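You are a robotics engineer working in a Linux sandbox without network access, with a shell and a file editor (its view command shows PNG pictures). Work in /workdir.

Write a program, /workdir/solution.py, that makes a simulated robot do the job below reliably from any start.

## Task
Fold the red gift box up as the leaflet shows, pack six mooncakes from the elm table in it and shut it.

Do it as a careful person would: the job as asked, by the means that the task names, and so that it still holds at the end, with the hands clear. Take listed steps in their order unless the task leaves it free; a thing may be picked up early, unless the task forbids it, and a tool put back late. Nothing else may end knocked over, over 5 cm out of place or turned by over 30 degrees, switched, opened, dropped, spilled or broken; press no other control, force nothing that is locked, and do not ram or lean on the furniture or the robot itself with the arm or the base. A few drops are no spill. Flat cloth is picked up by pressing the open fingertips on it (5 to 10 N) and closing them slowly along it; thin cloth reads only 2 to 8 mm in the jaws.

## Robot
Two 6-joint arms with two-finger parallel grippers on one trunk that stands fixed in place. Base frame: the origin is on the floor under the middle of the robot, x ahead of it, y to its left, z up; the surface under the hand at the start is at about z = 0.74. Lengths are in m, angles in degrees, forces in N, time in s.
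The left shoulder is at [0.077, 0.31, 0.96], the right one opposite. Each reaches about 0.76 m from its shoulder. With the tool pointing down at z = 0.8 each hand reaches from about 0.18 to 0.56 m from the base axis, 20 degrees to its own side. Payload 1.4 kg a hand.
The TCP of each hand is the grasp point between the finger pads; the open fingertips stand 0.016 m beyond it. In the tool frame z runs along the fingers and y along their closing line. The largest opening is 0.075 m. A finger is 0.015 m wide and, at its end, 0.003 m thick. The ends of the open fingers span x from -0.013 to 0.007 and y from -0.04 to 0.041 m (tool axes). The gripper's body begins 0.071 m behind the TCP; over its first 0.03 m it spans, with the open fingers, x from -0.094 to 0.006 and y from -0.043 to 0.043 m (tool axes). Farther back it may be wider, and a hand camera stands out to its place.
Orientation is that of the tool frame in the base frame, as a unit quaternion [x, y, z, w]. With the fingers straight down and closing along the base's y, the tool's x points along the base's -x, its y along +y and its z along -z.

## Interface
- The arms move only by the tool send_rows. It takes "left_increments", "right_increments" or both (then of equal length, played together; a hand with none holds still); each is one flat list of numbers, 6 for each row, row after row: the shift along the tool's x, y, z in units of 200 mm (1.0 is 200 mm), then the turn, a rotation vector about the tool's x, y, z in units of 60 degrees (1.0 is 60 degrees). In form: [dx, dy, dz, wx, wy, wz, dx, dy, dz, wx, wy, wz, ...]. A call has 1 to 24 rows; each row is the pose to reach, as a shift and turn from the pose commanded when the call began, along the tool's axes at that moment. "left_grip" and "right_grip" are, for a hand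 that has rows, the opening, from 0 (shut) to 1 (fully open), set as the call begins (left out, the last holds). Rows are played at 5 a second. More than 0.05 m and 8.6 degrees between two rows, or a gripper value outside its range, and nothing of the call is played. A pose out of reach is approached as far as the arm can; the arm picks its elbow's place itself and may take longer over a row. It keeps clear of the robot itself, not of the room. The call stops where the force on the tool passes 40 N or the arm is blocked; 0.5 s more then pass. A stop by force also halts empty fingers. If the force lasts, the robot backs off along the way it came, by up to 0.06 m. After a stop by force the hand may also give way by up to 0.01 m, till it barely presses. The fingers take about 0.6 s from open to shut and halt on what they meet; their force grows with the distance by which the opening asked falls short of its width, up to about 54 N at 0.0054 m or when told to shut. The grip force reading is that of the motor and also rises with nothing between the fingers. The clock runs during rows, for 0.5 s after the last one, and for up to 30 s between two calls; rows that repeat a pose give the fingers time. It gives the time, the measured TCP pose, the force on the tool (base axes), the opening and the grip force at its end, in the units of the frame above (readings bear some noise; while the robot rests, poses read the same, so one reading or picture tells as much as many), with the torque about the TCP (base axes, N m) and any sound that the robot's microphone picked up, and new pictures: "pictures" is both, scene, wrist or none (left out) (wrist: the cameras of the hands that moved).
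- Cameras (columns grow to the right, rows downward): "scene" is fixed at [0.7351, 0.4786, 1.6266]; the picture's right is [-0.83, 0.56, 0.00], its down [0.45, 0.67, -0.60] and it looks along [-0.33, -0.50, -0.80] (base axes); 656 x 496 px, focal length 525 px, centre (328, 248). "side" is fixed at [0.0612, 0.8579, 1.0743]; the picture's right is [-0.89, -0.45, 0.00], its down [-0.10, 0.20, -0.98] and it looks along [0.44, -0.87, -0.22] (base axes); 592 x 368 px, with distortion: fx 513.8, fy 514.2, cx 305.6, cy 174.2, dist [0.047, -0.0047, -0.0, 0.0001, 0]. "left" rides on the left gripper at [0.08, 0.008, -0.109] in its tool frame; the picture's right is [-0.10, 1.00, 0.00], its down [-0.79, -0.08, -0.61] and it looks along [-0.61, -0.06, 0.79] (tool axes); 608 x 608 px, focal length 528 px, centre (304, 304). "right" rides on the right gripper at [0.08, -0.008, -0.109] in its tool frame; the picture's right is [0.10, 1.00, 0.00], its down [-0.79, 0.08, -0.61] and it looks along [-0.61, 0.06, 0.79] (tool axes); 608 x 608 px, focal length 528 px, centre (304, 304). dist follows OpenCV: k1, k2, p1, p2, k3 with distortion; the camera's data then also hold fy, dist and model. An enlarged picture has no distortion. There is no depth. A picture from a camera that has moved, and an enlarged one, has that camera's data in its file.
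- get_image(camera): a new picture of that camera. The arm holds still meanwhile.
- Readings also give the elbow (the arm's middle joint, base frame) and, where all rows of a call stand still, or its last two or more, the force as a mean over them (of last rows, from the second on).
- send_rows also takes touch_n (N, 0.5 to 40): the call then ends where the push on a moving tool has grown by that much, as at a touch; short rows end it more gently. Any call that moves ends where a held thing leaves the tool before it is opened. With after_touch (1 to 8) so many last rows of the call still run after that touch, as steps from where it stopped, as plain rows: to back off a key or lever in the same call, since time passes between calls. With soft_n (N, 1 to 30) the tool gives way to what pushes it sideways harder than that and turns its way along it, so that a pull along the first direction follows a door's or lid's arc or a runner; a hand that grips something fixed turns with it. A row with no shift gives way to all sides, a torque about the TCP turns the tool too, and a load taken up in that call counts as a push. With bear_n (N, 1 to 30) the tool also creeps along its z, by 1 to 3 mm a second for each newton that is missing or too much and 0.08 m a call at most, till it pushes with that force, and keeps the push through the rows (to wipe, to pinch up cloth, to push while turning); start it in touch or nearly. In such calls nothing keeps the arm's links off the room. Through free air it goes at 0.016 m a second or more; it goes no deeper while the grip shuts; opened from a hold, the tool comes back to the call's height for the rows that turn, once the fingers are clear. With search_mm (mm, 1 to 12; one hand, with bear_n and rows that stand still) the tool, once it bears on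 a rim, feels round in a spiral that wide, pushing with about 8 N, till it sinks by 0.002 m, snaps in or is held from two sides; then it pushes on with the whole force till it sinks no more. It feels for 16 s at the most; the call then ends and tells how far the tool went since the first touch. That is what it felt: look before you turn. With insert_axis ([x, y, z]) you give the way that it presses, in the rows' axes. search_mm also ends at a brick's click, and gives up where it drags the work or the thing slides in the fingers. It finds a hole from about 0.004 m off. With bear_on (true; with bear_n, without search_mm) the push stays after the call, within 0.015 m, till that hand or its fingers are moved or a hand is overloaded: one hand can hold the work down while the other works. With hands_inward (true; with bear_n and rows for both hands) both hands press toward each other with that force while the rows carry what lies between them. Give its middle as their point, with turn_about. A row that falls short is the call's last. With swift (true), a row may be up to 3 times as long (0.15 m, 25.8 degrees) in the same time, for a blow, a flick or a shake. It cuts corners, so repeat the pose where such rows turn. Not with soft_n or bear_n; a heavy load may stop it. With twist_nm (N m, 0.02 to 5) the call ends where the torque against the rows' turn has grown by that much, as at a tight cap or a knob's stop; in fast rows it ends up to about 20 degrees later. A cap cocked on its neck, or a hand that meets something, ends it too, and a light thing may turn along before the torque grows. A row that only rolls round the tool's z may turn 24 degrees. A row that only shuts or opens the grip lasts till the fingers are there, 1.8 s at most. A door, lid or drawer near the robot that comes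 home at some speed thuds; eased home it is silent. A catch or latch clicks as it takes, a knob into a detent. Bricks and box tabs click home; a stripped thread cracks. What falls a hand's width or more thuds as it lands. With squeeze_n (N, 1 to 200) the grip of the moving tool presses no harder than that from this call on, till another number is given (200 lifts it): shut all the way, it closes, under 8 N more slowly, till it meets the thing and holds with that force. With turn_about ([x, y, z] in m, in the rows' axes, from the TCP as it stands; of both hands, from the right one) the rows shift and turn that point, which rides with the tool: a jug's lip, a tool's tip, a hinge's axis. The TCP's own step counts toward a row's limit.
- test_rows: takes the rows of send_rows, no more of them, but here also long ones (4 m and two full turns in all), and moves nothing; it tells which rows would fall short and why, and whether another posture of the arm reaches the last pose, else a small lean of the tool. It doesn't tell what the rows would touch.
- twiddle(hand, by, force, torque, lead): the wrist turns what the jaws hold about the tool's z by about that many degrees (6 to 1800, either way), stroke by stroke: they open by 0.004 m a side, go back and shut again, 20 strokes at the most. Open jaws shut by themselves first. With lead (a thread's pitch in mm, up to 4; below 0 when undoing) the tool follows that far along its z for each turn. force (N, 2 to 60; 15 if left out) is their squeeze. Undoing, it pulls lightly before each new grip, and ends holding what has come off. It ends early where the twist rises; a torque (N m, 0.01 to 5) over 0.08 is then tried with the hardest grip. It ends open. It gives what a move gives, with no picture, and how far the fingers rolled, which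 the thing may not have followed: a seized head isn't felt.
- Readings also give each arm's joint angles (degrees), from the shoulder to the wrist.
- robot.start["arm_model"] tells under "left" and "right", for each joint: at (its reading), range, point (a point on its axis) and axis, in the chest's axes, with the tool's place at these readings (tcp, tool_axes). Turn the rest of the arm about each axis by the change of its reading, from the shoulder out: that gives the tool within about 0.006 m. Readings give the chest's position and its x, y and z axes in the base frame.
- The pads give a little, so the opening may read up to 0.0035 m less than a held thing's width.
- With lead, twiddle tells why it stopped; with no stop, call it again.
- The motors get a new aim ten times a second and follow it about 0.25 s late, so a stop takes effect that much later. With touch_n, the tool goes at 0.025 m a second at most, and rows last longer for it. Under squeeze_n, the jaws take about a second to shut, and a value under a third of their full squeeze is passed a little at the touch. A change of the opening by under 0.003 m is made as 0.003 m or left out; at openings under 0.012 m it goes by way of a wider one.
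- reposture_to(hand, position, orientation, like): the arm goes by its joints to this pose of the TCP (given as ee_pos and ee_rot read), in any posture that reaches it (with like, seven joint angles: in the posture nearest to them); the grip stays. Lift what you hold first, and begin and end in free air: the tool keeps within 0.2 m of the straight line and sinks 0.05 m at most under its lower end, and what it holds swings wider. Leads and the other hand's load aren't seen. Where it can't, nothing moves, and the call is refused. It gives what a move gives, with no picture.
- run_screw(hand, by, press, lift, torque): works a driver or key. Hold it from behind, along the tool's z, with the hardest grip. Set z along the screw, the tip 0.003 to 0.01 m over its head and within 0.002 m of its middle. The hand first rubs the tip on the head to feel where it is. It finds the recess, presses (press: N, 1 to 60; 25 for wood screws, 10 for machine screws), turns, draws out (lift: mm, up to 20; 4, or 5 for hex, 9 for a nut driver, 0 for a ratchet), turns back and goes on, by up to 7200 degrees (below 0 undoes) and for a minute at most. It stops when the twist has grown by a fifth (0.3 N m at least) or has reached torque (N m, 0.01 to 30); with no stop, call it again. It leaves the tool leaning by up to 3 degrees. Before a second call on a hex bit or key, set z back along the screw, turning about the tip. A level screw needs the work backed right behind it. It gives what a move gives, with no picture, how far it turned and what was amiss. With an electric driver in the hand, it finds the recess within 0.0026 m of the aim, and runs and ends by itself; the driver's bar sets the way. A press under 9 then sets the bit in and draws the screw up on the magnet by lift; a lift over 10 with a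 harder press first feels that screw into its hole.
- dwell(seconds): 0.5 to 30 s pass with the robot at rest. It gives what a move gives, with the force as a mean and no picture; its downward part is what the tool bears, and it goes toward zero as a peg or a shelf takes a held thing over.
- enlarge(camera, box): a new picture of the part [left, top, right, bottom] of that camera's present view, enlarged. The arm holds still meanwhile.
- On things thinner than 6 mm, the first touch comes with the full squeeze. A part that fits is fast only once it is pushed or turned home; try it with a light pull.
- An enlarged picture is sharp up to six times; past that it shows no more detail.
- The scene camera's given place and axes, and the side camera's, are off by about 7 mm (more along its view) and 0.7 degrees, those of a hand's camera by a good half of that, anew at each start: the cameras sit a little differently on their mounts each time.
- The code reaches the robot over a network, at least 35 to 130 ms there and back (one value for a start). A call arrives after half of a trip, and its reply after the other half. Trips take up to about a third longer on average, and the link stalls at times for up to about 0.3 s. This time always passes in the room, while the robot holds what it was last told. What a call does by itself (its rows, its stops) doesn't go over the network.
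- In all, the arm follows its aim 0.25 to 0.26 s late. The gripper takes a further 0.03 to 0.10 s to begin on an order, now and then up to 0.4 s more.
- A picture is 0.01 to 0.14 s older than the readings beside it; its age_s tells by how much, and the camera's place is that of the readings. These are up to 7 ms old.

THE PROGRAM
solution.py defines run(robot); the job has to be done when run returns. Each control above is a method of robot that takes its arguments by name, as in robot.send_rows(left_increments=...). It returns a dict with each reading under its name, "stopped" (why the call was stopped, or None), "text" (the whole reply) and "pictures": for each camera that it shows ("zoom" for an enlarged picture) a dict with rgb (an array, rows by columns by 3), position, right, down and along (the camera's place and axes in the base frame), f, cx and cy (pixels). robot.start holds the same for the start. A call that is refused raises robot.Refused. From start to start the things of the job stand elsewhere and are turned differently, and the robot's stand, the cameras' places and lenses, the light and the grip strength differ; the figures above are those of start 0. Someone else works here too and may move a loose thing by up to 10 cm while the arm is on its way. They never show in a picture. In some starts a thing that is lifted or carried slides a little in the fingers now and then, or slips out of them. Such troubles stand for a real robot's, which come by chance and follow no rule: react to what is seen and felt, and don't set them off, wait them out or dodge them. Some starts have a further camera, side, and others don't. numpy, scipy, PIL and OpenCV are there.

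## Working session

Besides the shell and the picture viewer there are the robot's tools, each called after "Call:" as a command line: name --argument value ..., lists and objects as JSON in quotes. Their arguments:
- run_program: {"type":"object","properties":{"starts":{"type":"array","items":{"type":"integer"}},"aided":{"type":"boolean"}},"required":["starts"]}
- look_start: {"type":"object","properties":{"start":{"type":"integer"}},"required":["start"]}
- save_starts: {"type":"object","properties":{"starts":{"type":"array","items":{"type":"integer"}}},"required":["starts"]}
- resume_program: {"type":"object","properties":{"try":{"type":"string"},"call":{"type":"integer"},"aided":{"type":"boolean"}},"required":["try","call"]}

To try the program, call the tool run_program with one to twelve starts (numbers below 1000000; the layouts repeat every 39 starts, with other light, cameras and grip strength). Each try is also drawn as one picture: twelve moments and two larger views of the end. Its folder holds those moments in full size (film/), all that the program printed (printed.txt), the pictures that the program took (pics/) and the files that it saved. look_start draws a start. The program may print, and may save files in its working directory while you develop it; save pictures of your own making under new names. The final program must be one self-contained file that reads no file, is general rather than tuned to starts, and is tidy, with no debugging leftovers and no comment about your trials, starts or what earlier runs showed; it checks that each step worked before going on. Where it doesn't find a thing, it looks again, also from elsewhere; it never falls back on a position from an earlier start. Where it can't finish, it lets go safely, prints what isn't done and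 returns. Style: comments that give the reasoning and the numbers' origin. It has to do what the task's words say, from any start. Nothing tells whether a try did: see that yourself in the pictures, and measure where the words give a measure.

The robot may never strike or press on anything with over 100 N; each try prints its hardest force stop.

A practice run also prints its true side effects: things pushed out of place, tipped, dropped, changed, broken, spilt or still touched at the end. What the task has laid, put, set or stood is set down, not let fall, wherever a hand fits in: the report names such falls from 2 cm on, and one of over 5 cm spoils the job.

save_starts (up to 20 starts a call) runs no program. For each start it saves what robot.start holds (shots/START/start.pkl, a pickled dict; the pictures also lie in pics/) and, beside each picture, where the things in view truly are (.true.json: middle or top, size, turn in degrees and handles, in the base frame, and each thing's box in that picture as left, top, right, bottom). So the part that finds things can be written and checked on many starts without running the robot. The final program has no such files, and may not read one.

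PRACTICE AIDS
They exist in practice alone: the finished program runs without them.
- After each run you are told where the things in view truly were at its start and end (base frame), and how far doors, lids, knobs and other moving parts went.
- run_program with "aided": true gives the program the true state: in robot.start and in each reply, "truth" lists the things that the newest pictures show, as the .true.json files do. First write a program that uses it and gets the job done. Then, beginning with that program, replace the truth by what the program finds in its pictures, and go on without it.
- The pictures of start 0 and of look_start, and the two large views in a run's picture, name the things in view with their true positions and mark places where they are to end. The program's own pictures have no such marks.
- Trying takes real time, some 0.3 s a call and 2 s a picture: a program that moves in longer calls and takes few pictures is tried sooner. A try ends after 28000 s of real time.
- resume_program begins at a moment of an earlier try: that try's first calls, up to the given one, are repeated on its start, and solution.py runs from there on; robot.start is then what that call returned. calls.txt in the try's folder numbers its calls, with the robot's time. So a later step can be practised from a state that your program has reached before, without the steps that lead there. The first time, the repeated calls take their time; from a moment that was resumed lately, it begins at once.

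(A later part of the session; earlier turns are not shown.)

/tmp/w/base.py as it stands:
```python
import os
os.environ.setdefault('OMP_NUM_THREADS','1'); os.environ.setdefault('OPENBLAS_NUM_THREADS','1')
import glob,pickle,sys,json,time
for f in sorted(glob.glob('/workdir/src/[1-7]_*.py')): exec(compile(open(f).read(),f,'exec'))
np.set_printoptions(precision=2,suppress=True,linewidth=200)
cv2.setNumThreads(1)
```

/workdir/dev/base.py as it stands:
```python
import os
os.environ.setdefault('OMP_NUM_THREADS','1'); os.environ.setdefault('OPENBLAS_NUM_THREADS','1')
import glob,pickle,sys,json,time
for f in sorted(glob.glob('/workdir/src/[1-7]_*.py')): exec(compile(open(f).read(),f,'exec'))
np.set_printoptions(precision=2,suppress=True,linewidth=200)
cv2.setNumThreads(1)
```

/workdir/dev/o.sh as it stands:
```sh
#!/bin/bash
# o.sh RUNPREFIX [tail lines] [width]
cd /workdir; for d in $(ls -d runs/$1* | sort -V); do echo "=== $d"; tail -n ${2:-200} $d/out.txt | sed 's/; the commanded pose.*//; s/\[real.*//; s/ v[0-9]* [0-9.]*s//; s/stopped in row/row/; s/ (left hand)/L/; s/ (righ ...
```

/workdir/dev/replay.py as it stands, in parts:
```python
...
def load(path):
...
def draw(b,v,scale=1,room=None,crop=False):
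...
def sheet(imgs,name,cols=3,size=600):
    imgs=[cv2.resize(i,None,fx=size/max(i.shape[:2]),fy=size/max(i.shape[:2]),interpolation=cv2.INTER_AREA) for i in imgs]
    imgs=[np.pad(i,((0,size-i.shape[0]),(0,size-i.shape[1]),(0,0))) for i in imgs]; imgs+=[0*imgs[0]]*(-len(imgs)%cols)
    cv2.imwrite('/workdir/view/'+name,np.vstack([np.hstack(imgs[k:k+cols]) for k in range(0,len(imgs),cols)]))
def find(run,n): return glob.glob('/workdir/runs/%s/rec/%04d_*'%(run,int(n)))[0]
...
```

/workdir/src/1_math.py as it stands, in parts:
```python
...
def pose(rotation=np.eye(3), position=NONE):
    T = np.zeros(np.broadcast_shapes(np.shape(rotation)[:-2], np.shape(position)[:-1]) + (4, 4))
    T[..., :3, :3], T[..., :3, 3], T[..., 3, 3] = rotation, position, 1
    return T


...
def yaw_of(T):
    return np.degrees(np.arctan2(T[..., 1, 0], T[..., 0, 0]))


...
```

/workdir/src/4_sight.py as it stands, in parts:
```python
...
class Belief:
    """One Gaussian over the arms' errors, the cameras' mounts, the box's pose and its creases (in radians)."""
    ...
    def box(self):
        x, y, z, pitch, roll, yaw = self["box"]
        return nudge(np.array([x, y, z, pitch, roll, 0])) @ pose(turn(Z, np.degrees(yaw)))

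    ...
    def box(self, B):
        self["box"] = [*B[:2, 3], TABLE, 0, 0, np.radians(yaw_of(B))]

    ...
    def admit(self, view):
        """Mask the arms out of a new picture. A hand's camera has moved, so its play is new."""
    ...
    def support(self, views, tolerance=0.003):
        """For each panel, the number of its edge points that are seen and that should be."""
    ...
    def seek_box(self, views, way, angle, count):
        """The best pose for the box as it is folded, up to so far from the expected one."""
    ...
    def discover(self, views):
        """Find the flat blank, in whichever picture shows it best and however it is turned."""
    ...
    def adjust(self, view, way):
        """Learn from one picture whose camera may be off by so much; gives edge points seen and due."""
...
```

View /workdir/view/a.png

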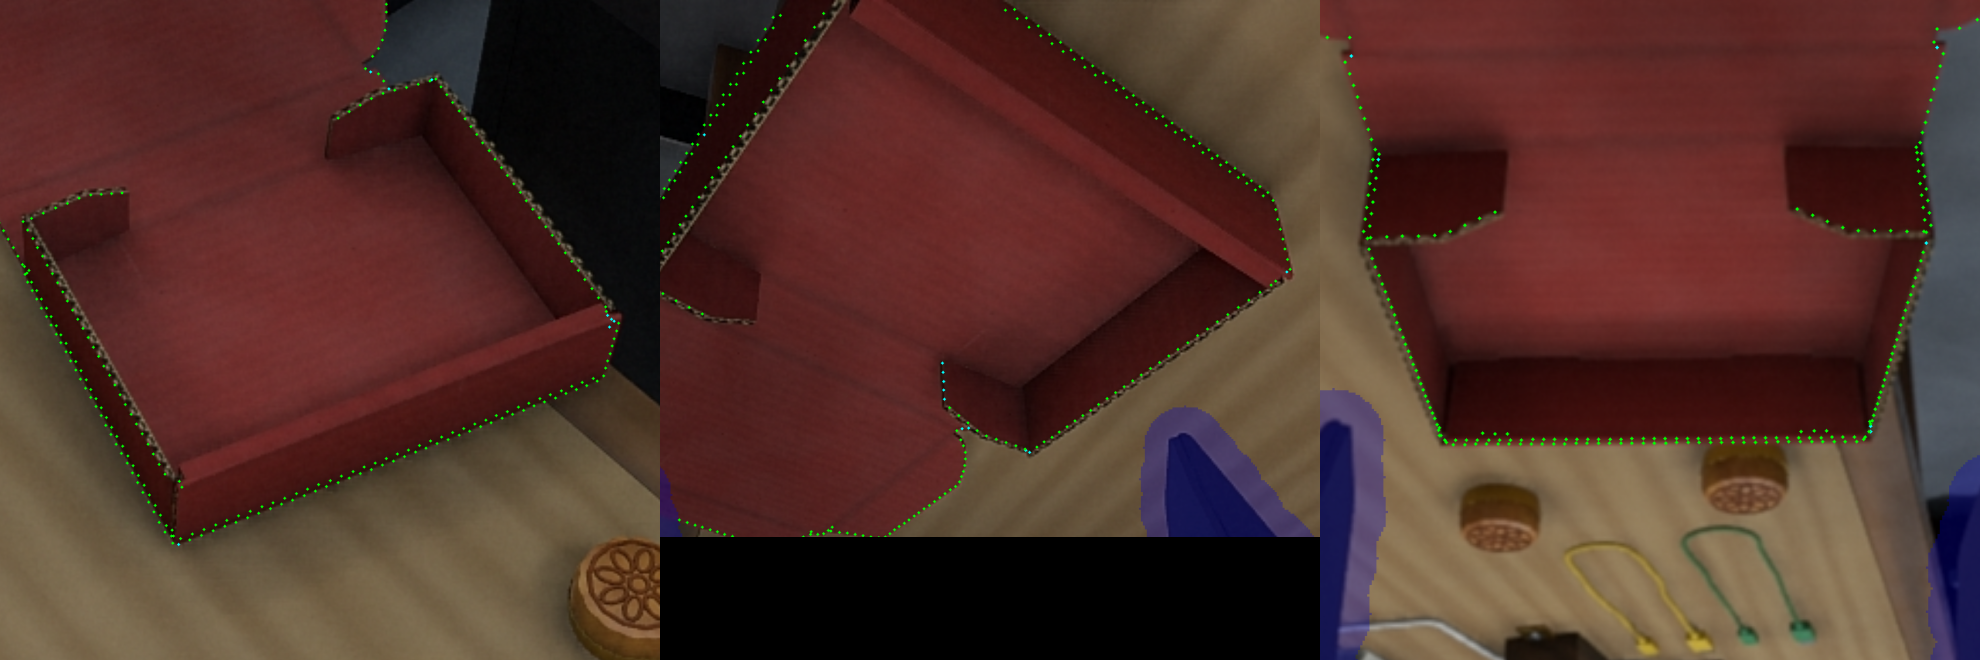

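```bash
cd /workdir; cat > /tmp/v2.py <<'EOF'
exec(open('/workdir/dev/replay.py').read().split("if __name__")[0])
d,views,b0,b1,room=load(find(sys.argv[1],19))
T=views[0].raw['truth']['box']
b=Belief(); vs=[b.admit(v) for v in views[:3]]
t=time.process_time(); print('discover',b.discover(vs),b.box[:2,3],yaw_of(b.box),T[:2,3],yaw_of(T),time.process_time()-t)
imgs=[draw(b,v) for v in vs]
for v in vs: print([n.sum().round() for n in b.support([v],.006)])
print(b.adjust(vs[0],.04),b.box[:2,3],yaw_of(b.box))
b.box=T; B=b.seek_box([vs[0]],.04,8,2000); print(B[:2,3],yaw_of(B)); b.box=B;  print([n.sum().round() for n in b.support([vs[0]],.006)],[n.sum().round() for n in b.support([vs[0]],.003)])
imgs.append(draw(b,vs[0]))
imgs.append(cv2.cvtColor((np.clip(vs[0].red,0,1)*255).astype(np.uint8),cv2.COLOR_GRAY2BGR))
sheet(imgs,'a.png',3,600)
EOF
python3 /tmp/v2.py 092_start30
```

```text
discover 0.6134412157966345 [ 0.38 -0.03] 150.0347422720036 [ 0.4  -0.03] 150.0 9.75422571
[np.float64(135.0), np.float64(181.0)]
[np.float64(47.0), np.float64(211.0)]
[np.float64(17.0), np.float64(167.0)]
(np.float64(100.94944419639351), np.float64(171.12221080326674)) [ 0.38 -0.03] 150.0347422720036
[ 0.38 -0.03] 149.24469299200024
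[np.float64(136.0), np.float64(181.0)] [np.float64(115.0), np.float64(181.0)]
```

View /workdir/view/a.png

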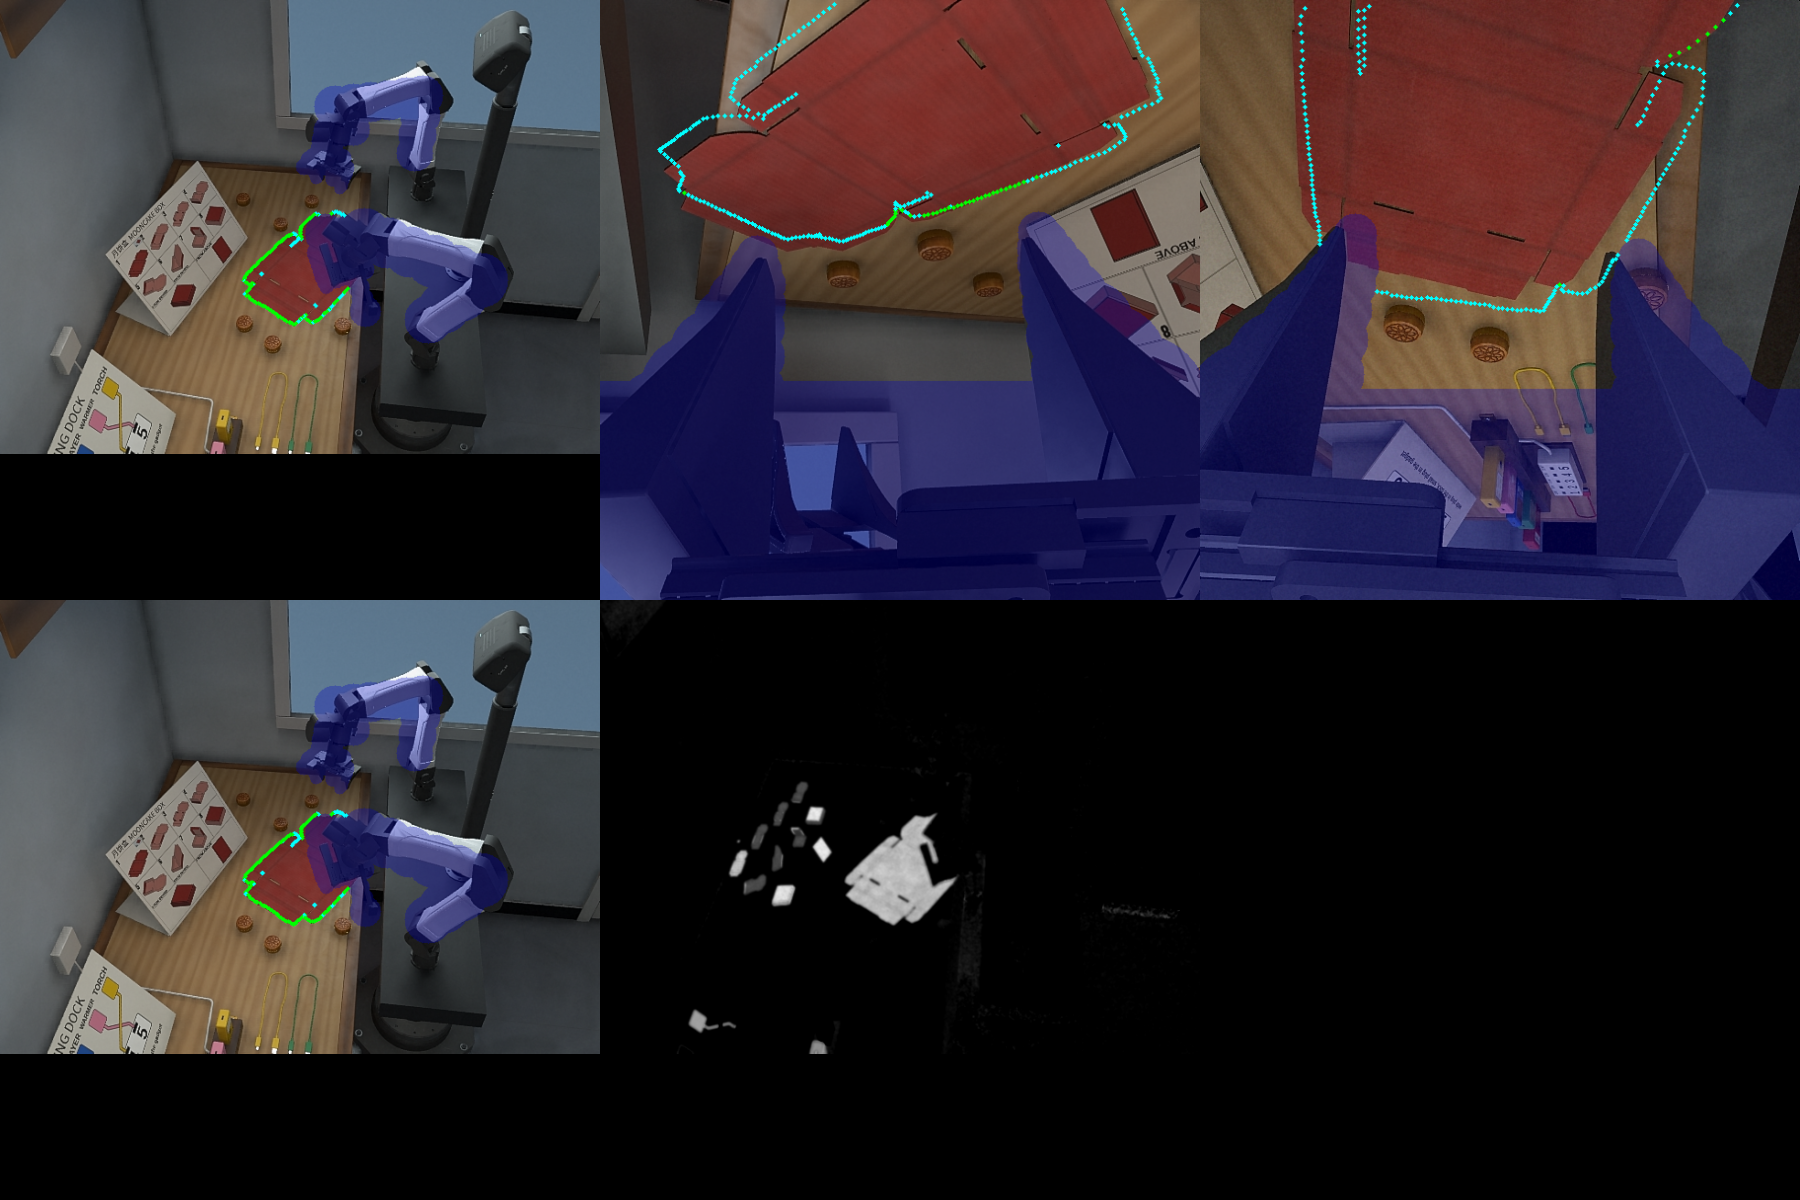

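```bash
cd /workdir; cat > dev/seg.sh <<'EOF'
#!/bin/bash
# seg.sh RUN FROMCALL TOCALL : calls.log part
awk -v a=$2 -v b=$3 '$1 ~ /^[0-9]+$/ {on=($1>=a && $1<=b)} on && !/get_image|enlarge|   call/' /workdir/runs/$1/calls.log | sed 's/; the commanded pose.*//; s/\[real.*//; s/stopped in row/row/; s/ (left hand)/L/; s/ (right hand)/R/; s/the held thing left the tool/slip/; s/\.\( \|\]\)/\1/g; s/\[ */[/g; s/  */ /g' | cut -c1-${4:-170}
EOF
chmod +x dev/seg.sh; dev/seg.sh 092_start32 225 253; echo; dev/seg.sh 092_start0 203 226; echo;  dev/seg.sh 092_start0 236 278
```

```text
225 516 l[10] [1 -145 89] w45 F[1 0 1] r[10] [2 52 76] w60 F[1 1 1] B(-7,-1,-0) 
## glance ('right',) err(8,1,0.3) in+11 ri-6 
227 521 r[20] [2 53 1] w60 F[-2 -2 19] B(-8,-1,-0) 
## glance ('left',) err(9,1,0.2) in+15 ri-7 
229 523 l[5] [-1 -127 31] w45 F[-2 -2 -1] B(-9,-1,-0) fr30 
230 527 l[19] [-2 -61 48] w45 F[1 -6 2] B(-8,-0,-0) ri55 fr86 feN98 feF95 
231 529 l[7] [-2 -56 44] w45 F[-1 -3 2] B(-8,-0,-0) ri64 in6 fr92 feN110 feF106 
232 530 l[3] [-2 -56 44] w45 F[-2 -2 0] B(-8,-0,-0) 
233 532 l[6] [-1 -57 42] w45 F[1 -4 8] B(-8,-0,-0) ri66 in14 feN112 
234 533 l[3] [-1 -56 42] w42 F[1 -3 6] B(-8,-0,-0) ri72 in9 
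235 536 r[10] [0 50 75] w60 F[-2 -3 -1] B(-8,-0,-0) ri74 
236 539 r[10] [49 302 240] w75 F[-1 -1 1] B(-8,-0,-0) sN84 sF85 
237 540 l[6] [-0 -57 33] w42 F[-0 -2 13] B(-8,-0,-0) ri85 in14 sN91 sF90 
238 542 l[3] [-0 -56 33] w38 F[1 -2 14] B(-8,-0,-0) ri87 
239 543 l[2] [-0 -56 34] w38 F[4 -4 19] B(-8,-0,-0) feF102 
240 544 l[3] [-0 -56 34] w36 F[2 -3 17] B(-8,-1,-0) feN110 
241 545 l[3] [-1 -56 35] w36 F[6 -2 20] B(-8,-2,-0) ri85 in20 feF100 
242 546 l[3] [-2 -59 34] w27 F[4 -0 16] B(-9,1,-0) ri75 in43 fr91 feN104 feF90 
243 547 l[2] [-2 -61 23] w26 F[0 1 8] B(-9,0,-0) ri98 feN91 
244 549 l[3] [-3 -62 18] w20 F[0 -1 10] B(-10,2,-0) in59 feN90 
245 550 l[3] [-1 -66 24] w19 F[-1 1 -1] B(-7,-0,-0 t2) ri96 in61 fr88 
246 552 l[10] [-1 -66 24] w19 F[0 1 -1] B(-7,-0,-1 t2) 
247 555 l[10] [3 -66 20] w19 F[0 -1 3] B(-3,-1,-0) 
248 558 l[10] [5 -67 19] w19 F[-1 1 8] B(-2,-1,-0) 
249 560 l[10] [7 -67 17] w19 F[-0 -0 14] B(-2,-1,-0) 
250 563 l[10] [8 -66 16] w19 F[-1 0 20] B(-2,-1,-0) sN90 
251 565 l[9] [4 -65 20] w18 F[1 -1 2] B(-3,0,-0) ri90 in71 
252 566 l[3] [0 -69 24] w25 F[1 1 -1] B(-5,-6,-1 t1) ri88 in61 
253 567 l[3] [15 -70 73] w25 F[1 1 -1] B(7,-11,1 t9) in58 

## glance ('left',) err(4,1,-0.6) in+12 ri-5 
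204 475 l[5] [-0 -127 31] w46 F[-2 -1 -1] B(-4,-1,1) ri62 fr28 
205 480 l[20] [-0 -62 47] w46 F[-0 -8 -0] B(-4,-1,1) ri57 fr87 feN99 feF96 
206 482 l[7] [-1 -55 44] w46 F[-2 -5 1] B(-4,-1,1) ri62 in8 fr93 feN111 feF108 
207 483 l[3] [-1 -55 44] w46 F[-1 -3 2] B(-4,-1,1) 
208 484 l[6] [-0 -56 41] w46 F[3 -4 9] B(-4,-1,1) ri68 in14 feN114 feF110 
209 486 l[3] [-0 -55 40] w41 F[2 -4 8] B(-4,-1,1) ri73 in12 
210 488 r[8] [2 50 66] w60 F[2 3 -0] B(-4,-1,1) ri75 
211 492 r[16] [80 286 238] w75 F[-1 -0 1] B(-4,-1,1) ri77 in10 sN86 sF86 
212 494 l[8] [1 -56 34] w41 F[4 -3 15] B(-4,-1,1) ri83 in16 sN91 sF90 
213 495 l[3] [1 -56 34] w39 F[3 -3 16] B(-4,-1,1) ri85 
214 496 l[3] [1 -55 35] w38 F[8 -5 21] B(-4,-1,1) 
215 498 l[3] [0 -55 35] w37 F[6 -4 21] B(-4,-1,1) in17 
216 499 l[4] [-2 -54 37] w36 F[10 -3 21] B(-6,0,1) ri82 in22 feN111 feF107 
217 500 l[3] [-8 -54 38] w28 F[6 -1 17] B(-12,3,1) ri77 in32 fr91 feN109 feF99 
218 501 l[2] [-9 -55 38] w28 F[6 -2 17] B(-12,4,-0) feF95 
219 503 l[3] [-12 -59 30] w17 F[2 -0 11] B(-14,6,-0) ri98 in54 fr89 feN90 feF90 
220 504 l[4] [-8 -63 32] w17 F[0 1 0] B(-9,3,-0) 
221 507 l[10] [-8 -63 32] w17 F[-1 -1 0] B(-9,3,-0) 
222 510 l[13] [-5 -64 31] w15 F[-0 0 6] B(-7,3,1) in59 
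223 513 l[13] [-3 -64 29] w15 F[-0 -0 11] B(-7,3,1) 
224 516 l[13] [-1 -64 28] w15 F[-1 -0 18] B(-7,3,1) 
225 520 l[13] [-11 -61 32] w15 F[-1 0 0] B(-12,4,1 t1) row 13L: the arm was blocked
## TROUBLE@225 row 13L: the arm was blocked
226 521 l[3] [-10 -61 33] w24 F[-0 1 2] B(-12,3,1) ri92 in44 sN89 

236 541 l[5] [-0 -124 31] w45 F[-1 1 -1] B(-2,-2,1) 
237 545 l[19] [2 -60 48] w45 F[1 -6 0] B(-2,-2,1) ri50 in31 fr92 feN110 feF100 
238 547 l[7] [0 -56 40] w45 F[3 -4 1] B(-2,-2,1) feN103 feF97 
239 548 l[3] [0 -56 40] w45 F[1 -3 2] B(-2,-2,1) fr90 
240 550 l[6] [1 -54 37] w45 F[1 -2 6] B(-2,-2,1) in44 feN105 feF99 
241 551 l[3] [1 -54 37] w42 F[1 -3 5] B(-2,-2,1) 
242 554 r[8] [2 52 71] w60 F[-2 -2 -1] B(-2,-2,1) ri52 feF97 
243 556 r[12] [87 277 242] w75 F[-0 0 -0] B(-2,-2,1) ri55 feN102 sN83 
244 558 l[6] [18 -59 7] w42 F[0 1 4] B(5,-6,2) in49 fr86 ri79 feN89 feF89 sN88 sF88 
245 560 l[3] [17 -60 8] w37 F[-1 -0 0] B(3,-5,2 t6) in56 row 3L: slip
246 561 l[1] [20 -61 6] w37 F[-3 0 5] B(5,-7,2 t6) 
247 562 l[2] [19 -61 4] w37 F[1 -1 7] B(6,-6,1 t1) 
248 563 l[3] [17 -62 5] w34 F[-1 -1 -0] B(3,-5,1 t3) in60 ri81 row 1L: slip
249 564 l[3] [20 -62 4] w34 F[-2 1 7] B(6,-6,1 t3) 
250 566 l[3] [19 -63 3] w34 F[1 1 4] B(6,-6,1) 
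251 567 l[3] [15 -63 5] w25 F[-0 -0 -0] B(4,-2,1) in73 fr88 ri84 row 2L: slip
252 568 l[2] [17 -64 4] w25 F[1 0 5] B(4,-3,1) in70 ri86 
253 569 l[2] [16 -65 4] w25 F[3 -0 4] B(4,-3,1) 
254 570 l[3] [15 -66 5] w19 F[1 -1 4] B(3,-2,1) in84 ri82 
255 572 l[3] [7 -71 19] w19 F[-0 0 -1] B(-5,-6,-0 t3) 
256 574 l[10] [7 -71 19] w19 F[-0 0 -2] B(-5,-6,-0 t3) 
257 577 l[10] [16 -75 12] w18 F[-1 -1 1] B(4,-10,-0 t3) 
258 579 l[10] [21 -75 5] w19 F[-2 0 5] B(7,-10,1) 
259 582 l[10] [22 -76 4] w19 F[-1 1 12] B(7,-10,1) in86 
260 584 l[10] [24 -76 3] w19 F[-2 0 17] B(7,-10,1) 
261 586 l[8] [21 -76 5] w14 F[0 -0 0] B(7,-8,1) fr90 in108 ri70 row 5L: slip
262 588 l[4] [21 -76 5] w14 F[-0 0 -0] B(7,-8,1) 
263 589 l[4] [2 -71 24] w26 F[-3 0 -1] B(7,-8,1) 
264 590 l[3] [17 -71 73] w26 F[-4 1 -1] B(7,-8,1) 
265 593 l[11] [231 -203 240] w75 F[-0 -0 1] B(7,-8,1) 
## look@268 t=593 v3 2.1s B(0.415,-0.001,164) fr90 ri70 in108 sN88 sF88 feN90 feF90 beN86 beF85 | err(3,2,-0.3) feN-8 cakes 11+0
## LockFront@268 0.95 left (20, -1, 0) 
269 598 l[11] [4 -69 78] w26 F[1 -0 -0] B(-3,-2,0) 
## glance ('left',) err(3,1,-0.5) ri+11 in-10 feN-8 feF-8 
271 600 l[4] [-1 -69 29] w26 F[0 -0 1] B(-3,-1,0) 
272 604 l[10] [-1 -70 27] w9 F[-0 1 -0] B(-3,-2,0) in110 
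273 606 l[10] [0 -70 27] w9 F[1 -0 5] B(-3,-2,0) ri73 in108 
274 609 l[10] [1 -71 25] w9 F[1 -0 12] B(-3,-2,0) ri80 in100 click, click
275 611 l[7] [-1 -70 24] w14 F[0 0 0] B(-3,-2,0) in98 
276 612 l[3] [-1 -71 24] w26 F[-3 -0 -0] B(-3,-2,0) 
277 613 l[3] [14 -72 73] w26 F[-2 -0 -1] B(-3,-2,0) 
278 616 l[10] [219 -196 242] w75 F[-2 -1 1] r[10] [77 284 241] w75 F[-0 1 0] B(-3,-2,0) 
```

```bash
cd /workdir; dev/seg.sh 092_start7 109 120; echo; dev/seg.sh 092_start35 47 56;echo; dev/seg.sh 092_start32 60 70; echo; dev/seg.sh 092_start12 20 23; dev/o.sh 092_start18 | grep -v slip | cut -c1-120 | head -32
```

```text
109 266 l[15] [1 -133 75] w60 F[0 0 -0] r[15] [-103 96 74] w28 F[1 0 1] B(-8,-4,0) 
## glance ('left',) err(9,4,-0.4) in+5 ri-5 
111 270 l[14] [-1 -135 -1] w60 F[-2 0 16] B(-9,-4,0) 
## glance ('right',) err(9,4,-0.3) in+5 ri-5 
113 271 r[4] [-104 92 24] w28 F[-2 -0 0] B(-9,-4,0) 
114 273 r[4] [-103 93 23] w2 F[-1 -1 3] B(-9,-4,0) 
115 278 r[24] [-57 62 26] w3 F[4 3 3] B(5,-18,-12) beF120 sF78 
116 288 dwell {'seconds': 9} sF77 feF-10 beF122
117 290 r[9] [-57 76 33] w2 F[4 2 4] B(1,-19,-11 t2) beF75 fr2 sF75 
118 292 r[3] [-71 71 29] w22 F[1 1 2] B(1,-19,-11) beF72 fr0 sF72 
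119 293 r[3] [-75 70 70] w22 F[-2 -2 -1] B(1,-19,-11) 
120 295 l[7] [1 -137 68] w60 F[-1 -1 -1] B(1,-19,-11) 

47 102 l[11] [117 1 68] w66 F[1 -1 -1] B(1,1,-1) 
## glance ('left',) err(0,-1,0.9) 
49 105 l[12] [115 5 5] w66 F[-1 0 9] B(-2,4,0) 
50 106 l[3] [97 2 4] w20 F[2 1 11] B(-0,3,0) sN78 
51 108 l[3] [95 3 5] w11 F[2 -0 14] B(-0,3,0) sN89 
52 109 l[4] [96 2 5] w2 F[1 -0 14] B(-3,4,-1) 
53 112 l[10] [56 8 28] w3 F[6 -1 14] B(-40,14,-3 t7) sN118 ba1 
54 121 dwell {'seconds': 9} sN120
55 122 l[8] [53 10 9] w2 F[-2 0 1] B(-43,15,-4 t1) sN120 ba-1 row 3L: the force on the tool passed its limit at 40 N (the readings are from after the stop)
## TROUBLE@55 row 3L: the force on the tool passed its limit at 40 N (the readings are from after the stop)
56 124 l[3] [59 9 14] w24 F[0 -1 3] B(-46,16,-4) sN90 

60 136 r[14] [116 2 68] w66 F[1 1 -1] B(-2,-0,-1) 
## glance ('right',) err(3,0,0.3) in-4 
62 139 r[13] [121 -3 5] w66 F[0 -0 7] B(-4,-1,-0) 
63 141 r[4] [104 0 4] w20 F[1 -1 11] B(0,-1,1) sN73 
64 142 r[3] [101 -0 4] w10 F[1 -0 13] B(0,-1,1) sN86 
65 144 r[4] [100 -0 4] w2 F[1 -0 12] B(-1,-0,-0) sN89 
66 146 r[12] [66 -15 38] w3 F[6 5 16] B(-30,-13,-1 t10) sN123 ba2 
67 156 dwell {'seconds': 9} sN125
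68 159 r[10] [99 -2 18] w2 F[-1 -3 -3] B(-1,1,-0 t2) sN86 ba-0 
69 160 r[3] [100 -1 17] w30 F[-0 -1 -0] B(-1,1,-0) sN74 
70 161 r[3] [101 24 60] w30 F[-1 -2 -1] B(-1,1,-0) 

20 54 l[17] [113 36 58] w70 F[1 -0 1] r[17] [-102 45 55] w0 F[0 1 -0] B(-7,-6,0) 
## glance ('right',) err(7,6,-0.2) 
22 60 r[20] [-108 37 8] w0 F[2 2 1] B(-6,-7,0) row 20R: the arm was blocked (hand on something outside)
## TROUBLE@22 row 20R: the arm was blocked (hand on something outside)
23 61 l[3] [113 36 58] w75 F[-0 -0 -0] B(-6,-7,0) 
=== runs/092_start18
 calibrate@19 t=29 B(0.442,0.027,150) | err(2,3,-0.0) cakes 8+0
Drag@19 1.01 left (-0.05, 0.05, 5, 225, 0) (0.2, 0, 5, 225, 0) -> (0.40,-0.03,178) 
 look@28 t=73 B(0.419,-0.014,167) | err(3,2,-0.3) cakes 10+0
RaiseSides@28 0.81 left ((30, 30), 115, -0.03, -30, 1) (0.045, 35, 300, 0) 
 look@55 t=127 B(0.424,-0.013,166) sN63 sF28 | err(3,2,0.0) cakes 10+0
sN@55 0.93 right (147, 0, 35, -1) 
 look@70 t=164 B(0.422,-0.012,166) sN74 sF28 | err(4,2,-0.2) cakes 10+0
sN@70 0.93 right (147, 0, 35, -1) 
 look@85 t=198 B(0.423,-0.014,166) sN75 sF28 | err(3,3,-0.2) cakes 9+0
sF@85 0.58 right (140, 0, -20, 1) 
 look@101 t=234 B(0.432,-0.012,166) sN75 sF83 | err(4,2,-0.5) cakes 9+0
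beN@101 0.70 right (12, 1, 34) (-0.135, 30, 120, 0) 
 look@117 t=275 B(0.432,-0.012,165) sN74 sF83 beN87 | err(3,3,-0.7) cakes 10+0
beF@117 0.70 right (12, 1, 0) (-0.135, 0, 240, 0) 
 look@133 t=316 B(0.431,-0.012,165) sN74 sF83 beN87 beF84 | err(3,3,-0.7) cakes 9+0
feN@133 0.99 left (12, -1, 0) (0.19, 0, 210, 0) 
 look@149 t=352 B(0.431,-0.012,165) sN74 sF83 feN80 beN87 beF84 | err(4,3,-0.7) STALE? in=13 VF cakes 9+0
feF@149 0.76 left (36, -1, 34) (0.19, 0, 210, 0) 
 look@165 t=390 B(0.437,-0.012,164) sN74 sF82 feN80 feF80 beN87 beF84 | err(4,3,-0.2) cakes 10+0
CreaseRim@165 0.94 left (12, 0, 30, -1) (0.04, 30, 270, 0) 
 look@194 t=452 B(0.443,-0.013,164) fr17 ri62 in3 sN73 sF80 feN80 feF80 beN86 beF84 | err(5,3,-0.6) cakes 10+0
RollFront@194 0.93 left (20, -1) (0.05, 0, 150, 0) 
 look@227 t=518 B(0.427,-0.037,168) fr53 ri63 in3 sN75 sF84 feN80 feF82 beN86 beF83 | err(5,1,-0.5) cakes 10+0
RollFront@227 1.03 left (0, -1) (0.05, 0, 150, 0) 
 look@260 t=583 B(0.423,-0.056,168) fr53 ri64 in3 sN75 sF84 feN80 feF82 beN86 beF83 | err(5,3,-0.4) fl-4 cakes 8+0
RollFront@260 1.02 left (0, -1) (0.05, 0, 150, 0) 
 look@293 t=651 B(0.422,-0.064,168) fr52 ri63 in4 sN75 sF84 feN80 feF82 beN86 beF83 | err(5,-0,-0.3) fl-4 STALE? fr=88 r
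RollFront@293 0.94 left (20, -1) (0.05, 0, 150, 0) 
 look@326 t=717 B(0.411,-0.077,170) fr60 ri68 in8 sN75 sF84 feN80 feF84 beN86 beF83 | err(5,-0,-0.0) STALE? ri=50 VF cak
RollFront@326 0.98 left (0, -1) (0.05, 0, 150, 0) 
 look@359 t=779 B(0.409,-0.086,170) fr53 ri63 in7 sN75 sF84 feN80 feF82 beN86 beF83 | err(6,-0,0.1) STALE? fr=66 ri=45 V
```

```bash
cd /workdir; dev/seg.sh 092_start18 195 216; echo; dev/seg.sh 092_start35 203 220; echo; dev/seg.sh 092_start32 383 408; echo;  dev/seg.sh 092_start32 413 424
```

```text
195 461 l[16] [-0 -148 84] w44 F[1 -0 1] r[16] [1 50 79] w60 F[-2 -3 -0] B(-5,-3,1) 
## glance ('right',) err(5,3,-0.5) in+9 ri-5 
197 465 r[16] [-1 52 -0] w60 F[-0 -0 22] B(-5,-3,1) 
## glance ('left',) err(6,2,-0.6) in+14 ri-6 
199 467 l[5] [-3 -128 31] w44 F[-0 -2 -0] B(-6,-2,1) ri67 fr22 
200 472 l[20] [-2 -63 47] w45 F[-0 -6 -0] B(-6,-2,1) ri63 fr81 feN96 feF91 
201 474 l[7] [-3 -55 45] w44 F[-4 -3 1] B(-6,-2,1) in6 fr93 feN114 feF107 
202 475 l[3] [-3 -55 44] w44 F[-0 -4 2] B(-6,-2,1) 
203 477 l[6] [-2 -56 42] w45 F[1 -4 8] B(-6,-2,1) ri65 in13 feN117 
204 478 l[3] [-2 -55 41] w42 F[-0 -2 6] B(-6,-2,1) ri71 in9 feF108 
205 480 r[8] [-1 52 65] w60 F[0 1 -1] B(-6,-2,1) ri72 feN119 
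206 484 r[16] [53 261 236] w75 F[2 0 0] B(-6,-1,1) ri75 sN83 sF85 
207 486 l[7] [-1 -56 33] w42 F[1 -3 12] B(-6,-1,1) ri84 in12 feN121 sN92 sF90 
208 487 l[3] [-1 -55 34] w39 F[1 -3 14] B(-6,-1,1) 
209 488 l[2] [-1 -55 35] w39 F[1 -4 18] B(-6,-1,1) 
210 489 l[3] [-1 -55 35] w38 F[2 -4 16] B(-6,-1,1) 
211 491 l[3] [-2 -55 37] w37 F[2 -2 17] B(-6,-1,1) feN119 
212 492 l[3] [-5 -58 39] w28 F[3 -2 17] B(-7,1,1) ri86 in11 feF103 
213 493 l[2] [-5 -58 40] w28 F[5 -3 16] B(-7,1,-0) 
214 494 l[3] [-7 -60 42] w20 F[2 -1 16] B(-9,2,-0) ri90 in6 fr91 feN117 feF96 
215 496 l[4] [-9 -63 44] w19 F[1 -1 7] B(-9,2,-0) feF90 
216 499 l[10] [-11 -66 46] w0 F[1 -1 6] B(-10,3,-0) ri92 in4 fr79 feN97 sF88 sN87 

203 478 l[5] [1 -128 26] w44 F[-1 -1 1] B(-3,2,-1) ri62 fr27 
204 483 l[19] [1 -62 47] w45 F[0 -6 1] B(-3,2,-1) ri58 fr86 feF92 feN103 
205 485 l[7] [1 -57 43] w44 F[-1 -4 3] B(-3,2,-1) ri62 in7 fr92 feF102 feN117 
206 486 l[3] [1 -57 42] w44 F[-0 -3 2] B(-3,3,-1) 
207 488 l[6] [1 -58 41] w44 F[-1 -4 7] B(-3,3,-1) ri65 in13 feN121 
208 489 l[3] [1 -57 41] w42 F[-0 -2 7] B(-3,3,-1) ri69 in11 
209 491 r[8] [-0 50 67] w60 F[3 3 -1] B(-3,3,-1) ri71 feN123 
210 495 r[16] [65 252 239] w74 F[-1 -1 1] B(-3,3,-1) ri73 in9 sF85 sN81 
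211 496 l[5] [1 -57 33] w42 F[0 -3 15] B(-3,3,-1) ri84 in12 feN128 sN92 sF89 
212 498 l[3] [1 -56 33] w39 F[0 -3 13] B(-3,3,-1) 
213 499 l[2] [1 -56 35] w39 F[3 -3 16] B(-3,3,-1) 
214 500 l[3] [1 -56 35] w37 F[1 -5 15] B(-3,3,-1) 
215 501 l[2] [1 -56 37] w37 F[1 -2 14] B(-3,3,-1) 
216 502 l[3] [-1 -57 39] w26 F[2 -3 15] B(-5,6,-0) ri87 in8 feF99 feN126 
217 503 l[1] [-1 -58 39] w26 F[2 -1 13] B(-5,6,-0) 
218 505 l[3] [-1 -59 40] w19 F[-1 -2 15] B(-5,8,-0) in6 
219 506 l[3] [-1 -62 43] w18 F[-2 -0 7] B(-5,8,-0) ri89 fr88 feF89 feN120 sN90 
220 509 l[10] [-2 -65 44] w0 F[-3 0 6] B(-4,9,-0) ri94 fr76 feN102 sN87 

383 815 l[5] [-1 -124 27] w45 F[-2 -2 -0] B(-6,-2,-0) 
384 819 l[19] [1 -62 44] w45 F[-1 -6 -0] B(-6,-2,-0) ri50 in56 fr90 feN95 feF95 
385 821 l[7] [-0 -59 35] w45 F[-1 -3 1] B(-6,-2,-0) fr84 feN88 feF88 
386 822 l[3] [-0 -59 35] w45 F[-1 -4 1] B(-6,-2,-0) 
387 824 l[6] [1 -56 27] w45 F[-1 -0 1] B(-6,-2,-0) in67 
388 826 l[3] [2 -57 26] w40 F[-1 -1 0] B(-6,-2,-0) in76 ri47 fr86 
389 828 r[11] [-4 51 67] w60 F[-0 -0 -1] B(-5,-2,-0) in75 ri49 
390 831 r[12] [5 357 235] w75 F[-0 0 1] B(-3,-1,-0) in73 ri51 
391 833 l[5] [26 -60 9] w40 F[-1 -1 2] B(9,-6,2) in79 
392 834 l[3] [28 -61 9] w38 F[1 -0 0] B(12,-8,3 t2) in82 
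393 836 l[3] [29 -61 6] w38 F[-1 0 6] B(12,-6,2) in80 ri53 
394 837 l[3] [29 -62 5] w34 F[-0 -1 4] B(12,-6,2 t3) in85 
395 838 l[3] [27 -63 5] w34 F[0 0 5] B(12,-6,2) 
396 839 l[3] [25 -64 5] w27 F[2 -1 3] B(11,-5,1) in98 fr88 sN85 sF85 
397 842 l[2] [15 -65 7] w26 F[0 1 1] B(3,-4,-0) in83 ri71 sN88 sF88 row 2L: slip
398 842 l[1] [16 -67 6] w26 F[2 1 6] B(3,-4,-0) 
399 844 l[3] [15 -67 6] w17 F[1 0 4] B(2,-1,-0) in92 ri76 
400 845 l[3] [3 -69 23] w17 F[0 0 0] B(-9,-2,-0 t4) 
401 848 l[10] [2 -70 24] w15 F[-0 1 -0] B(-9,-3,-0 t4) in98 ri73 
402 850 l[9] [15 -72 16] w15 F[0 -0 0] B(3,-6,-0 t3) 
403 852 l[9] [26 -72 7] w15 F[1 0 2] B(12,-5,1) in100 
404 855 l[9] [29 -73 6] w14 F[-1 -0 8] B(14,-6,1) 
405 857 l[9] [31 -72 5] w14 F[-2 1 13] B(14,-6,1) 
406 859 l[7] [28 -74 6] w14 F[-0 0 2] B(15,-5,1) in104 
407 861 l[4] [1 -72 25] w26 F[-0 0 -1] B(15,-5,1) ri76 in102 
408 862 l[3] [17 -69 74] w26 F[-2 -1 -1] B(15,-5,1) 

413 869 l[9] [-3 -70 82] w26 F[1 -0 1] B(-8,-3,0) 
## glance ('left',) err(8,4,-0.6) fr-4 feF-7 feN-6 
415 871 l[4] [-1 -70 26] w26 F[-0 -0 1] B(-8,-4,1) 
416 875 l[10] [1 -70 24] w9 F[0 1 -0] B(-9,-0,1) ri78 fr90 
417 876 l[6] [1 -71 23] w9 F[-2 0 6] B(-9,-0,1) 
418 878 l[6] [1 -71 22] w9 F[-0 0 11] B(-9,-0,1) 
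419 880 l[6] [1 -71 22] w9 F[0 -0 17] B(-9,-0,1) 
420 882 l[6] [1 -71 21] w9 F[1 1 22] B(-9,-0,1) 
421 884 l[6] [8 -72 12] w14 F[-0 0 -1] B(-7,-1,1) in100 
422 885 l[3] [3 -71 21] w26 F[0 0 -0] B(-7,-1,1) 
423 886 l[3] [4 -73 70] w26 F[-1 -0 -0] B(-7,-1,1) 
424 888 l[9] [123 -124 236] w75 F[-0 -0 0] r[9] [8 292 240] w75 F[-0 0 0] B(-7,-1,1) 
```

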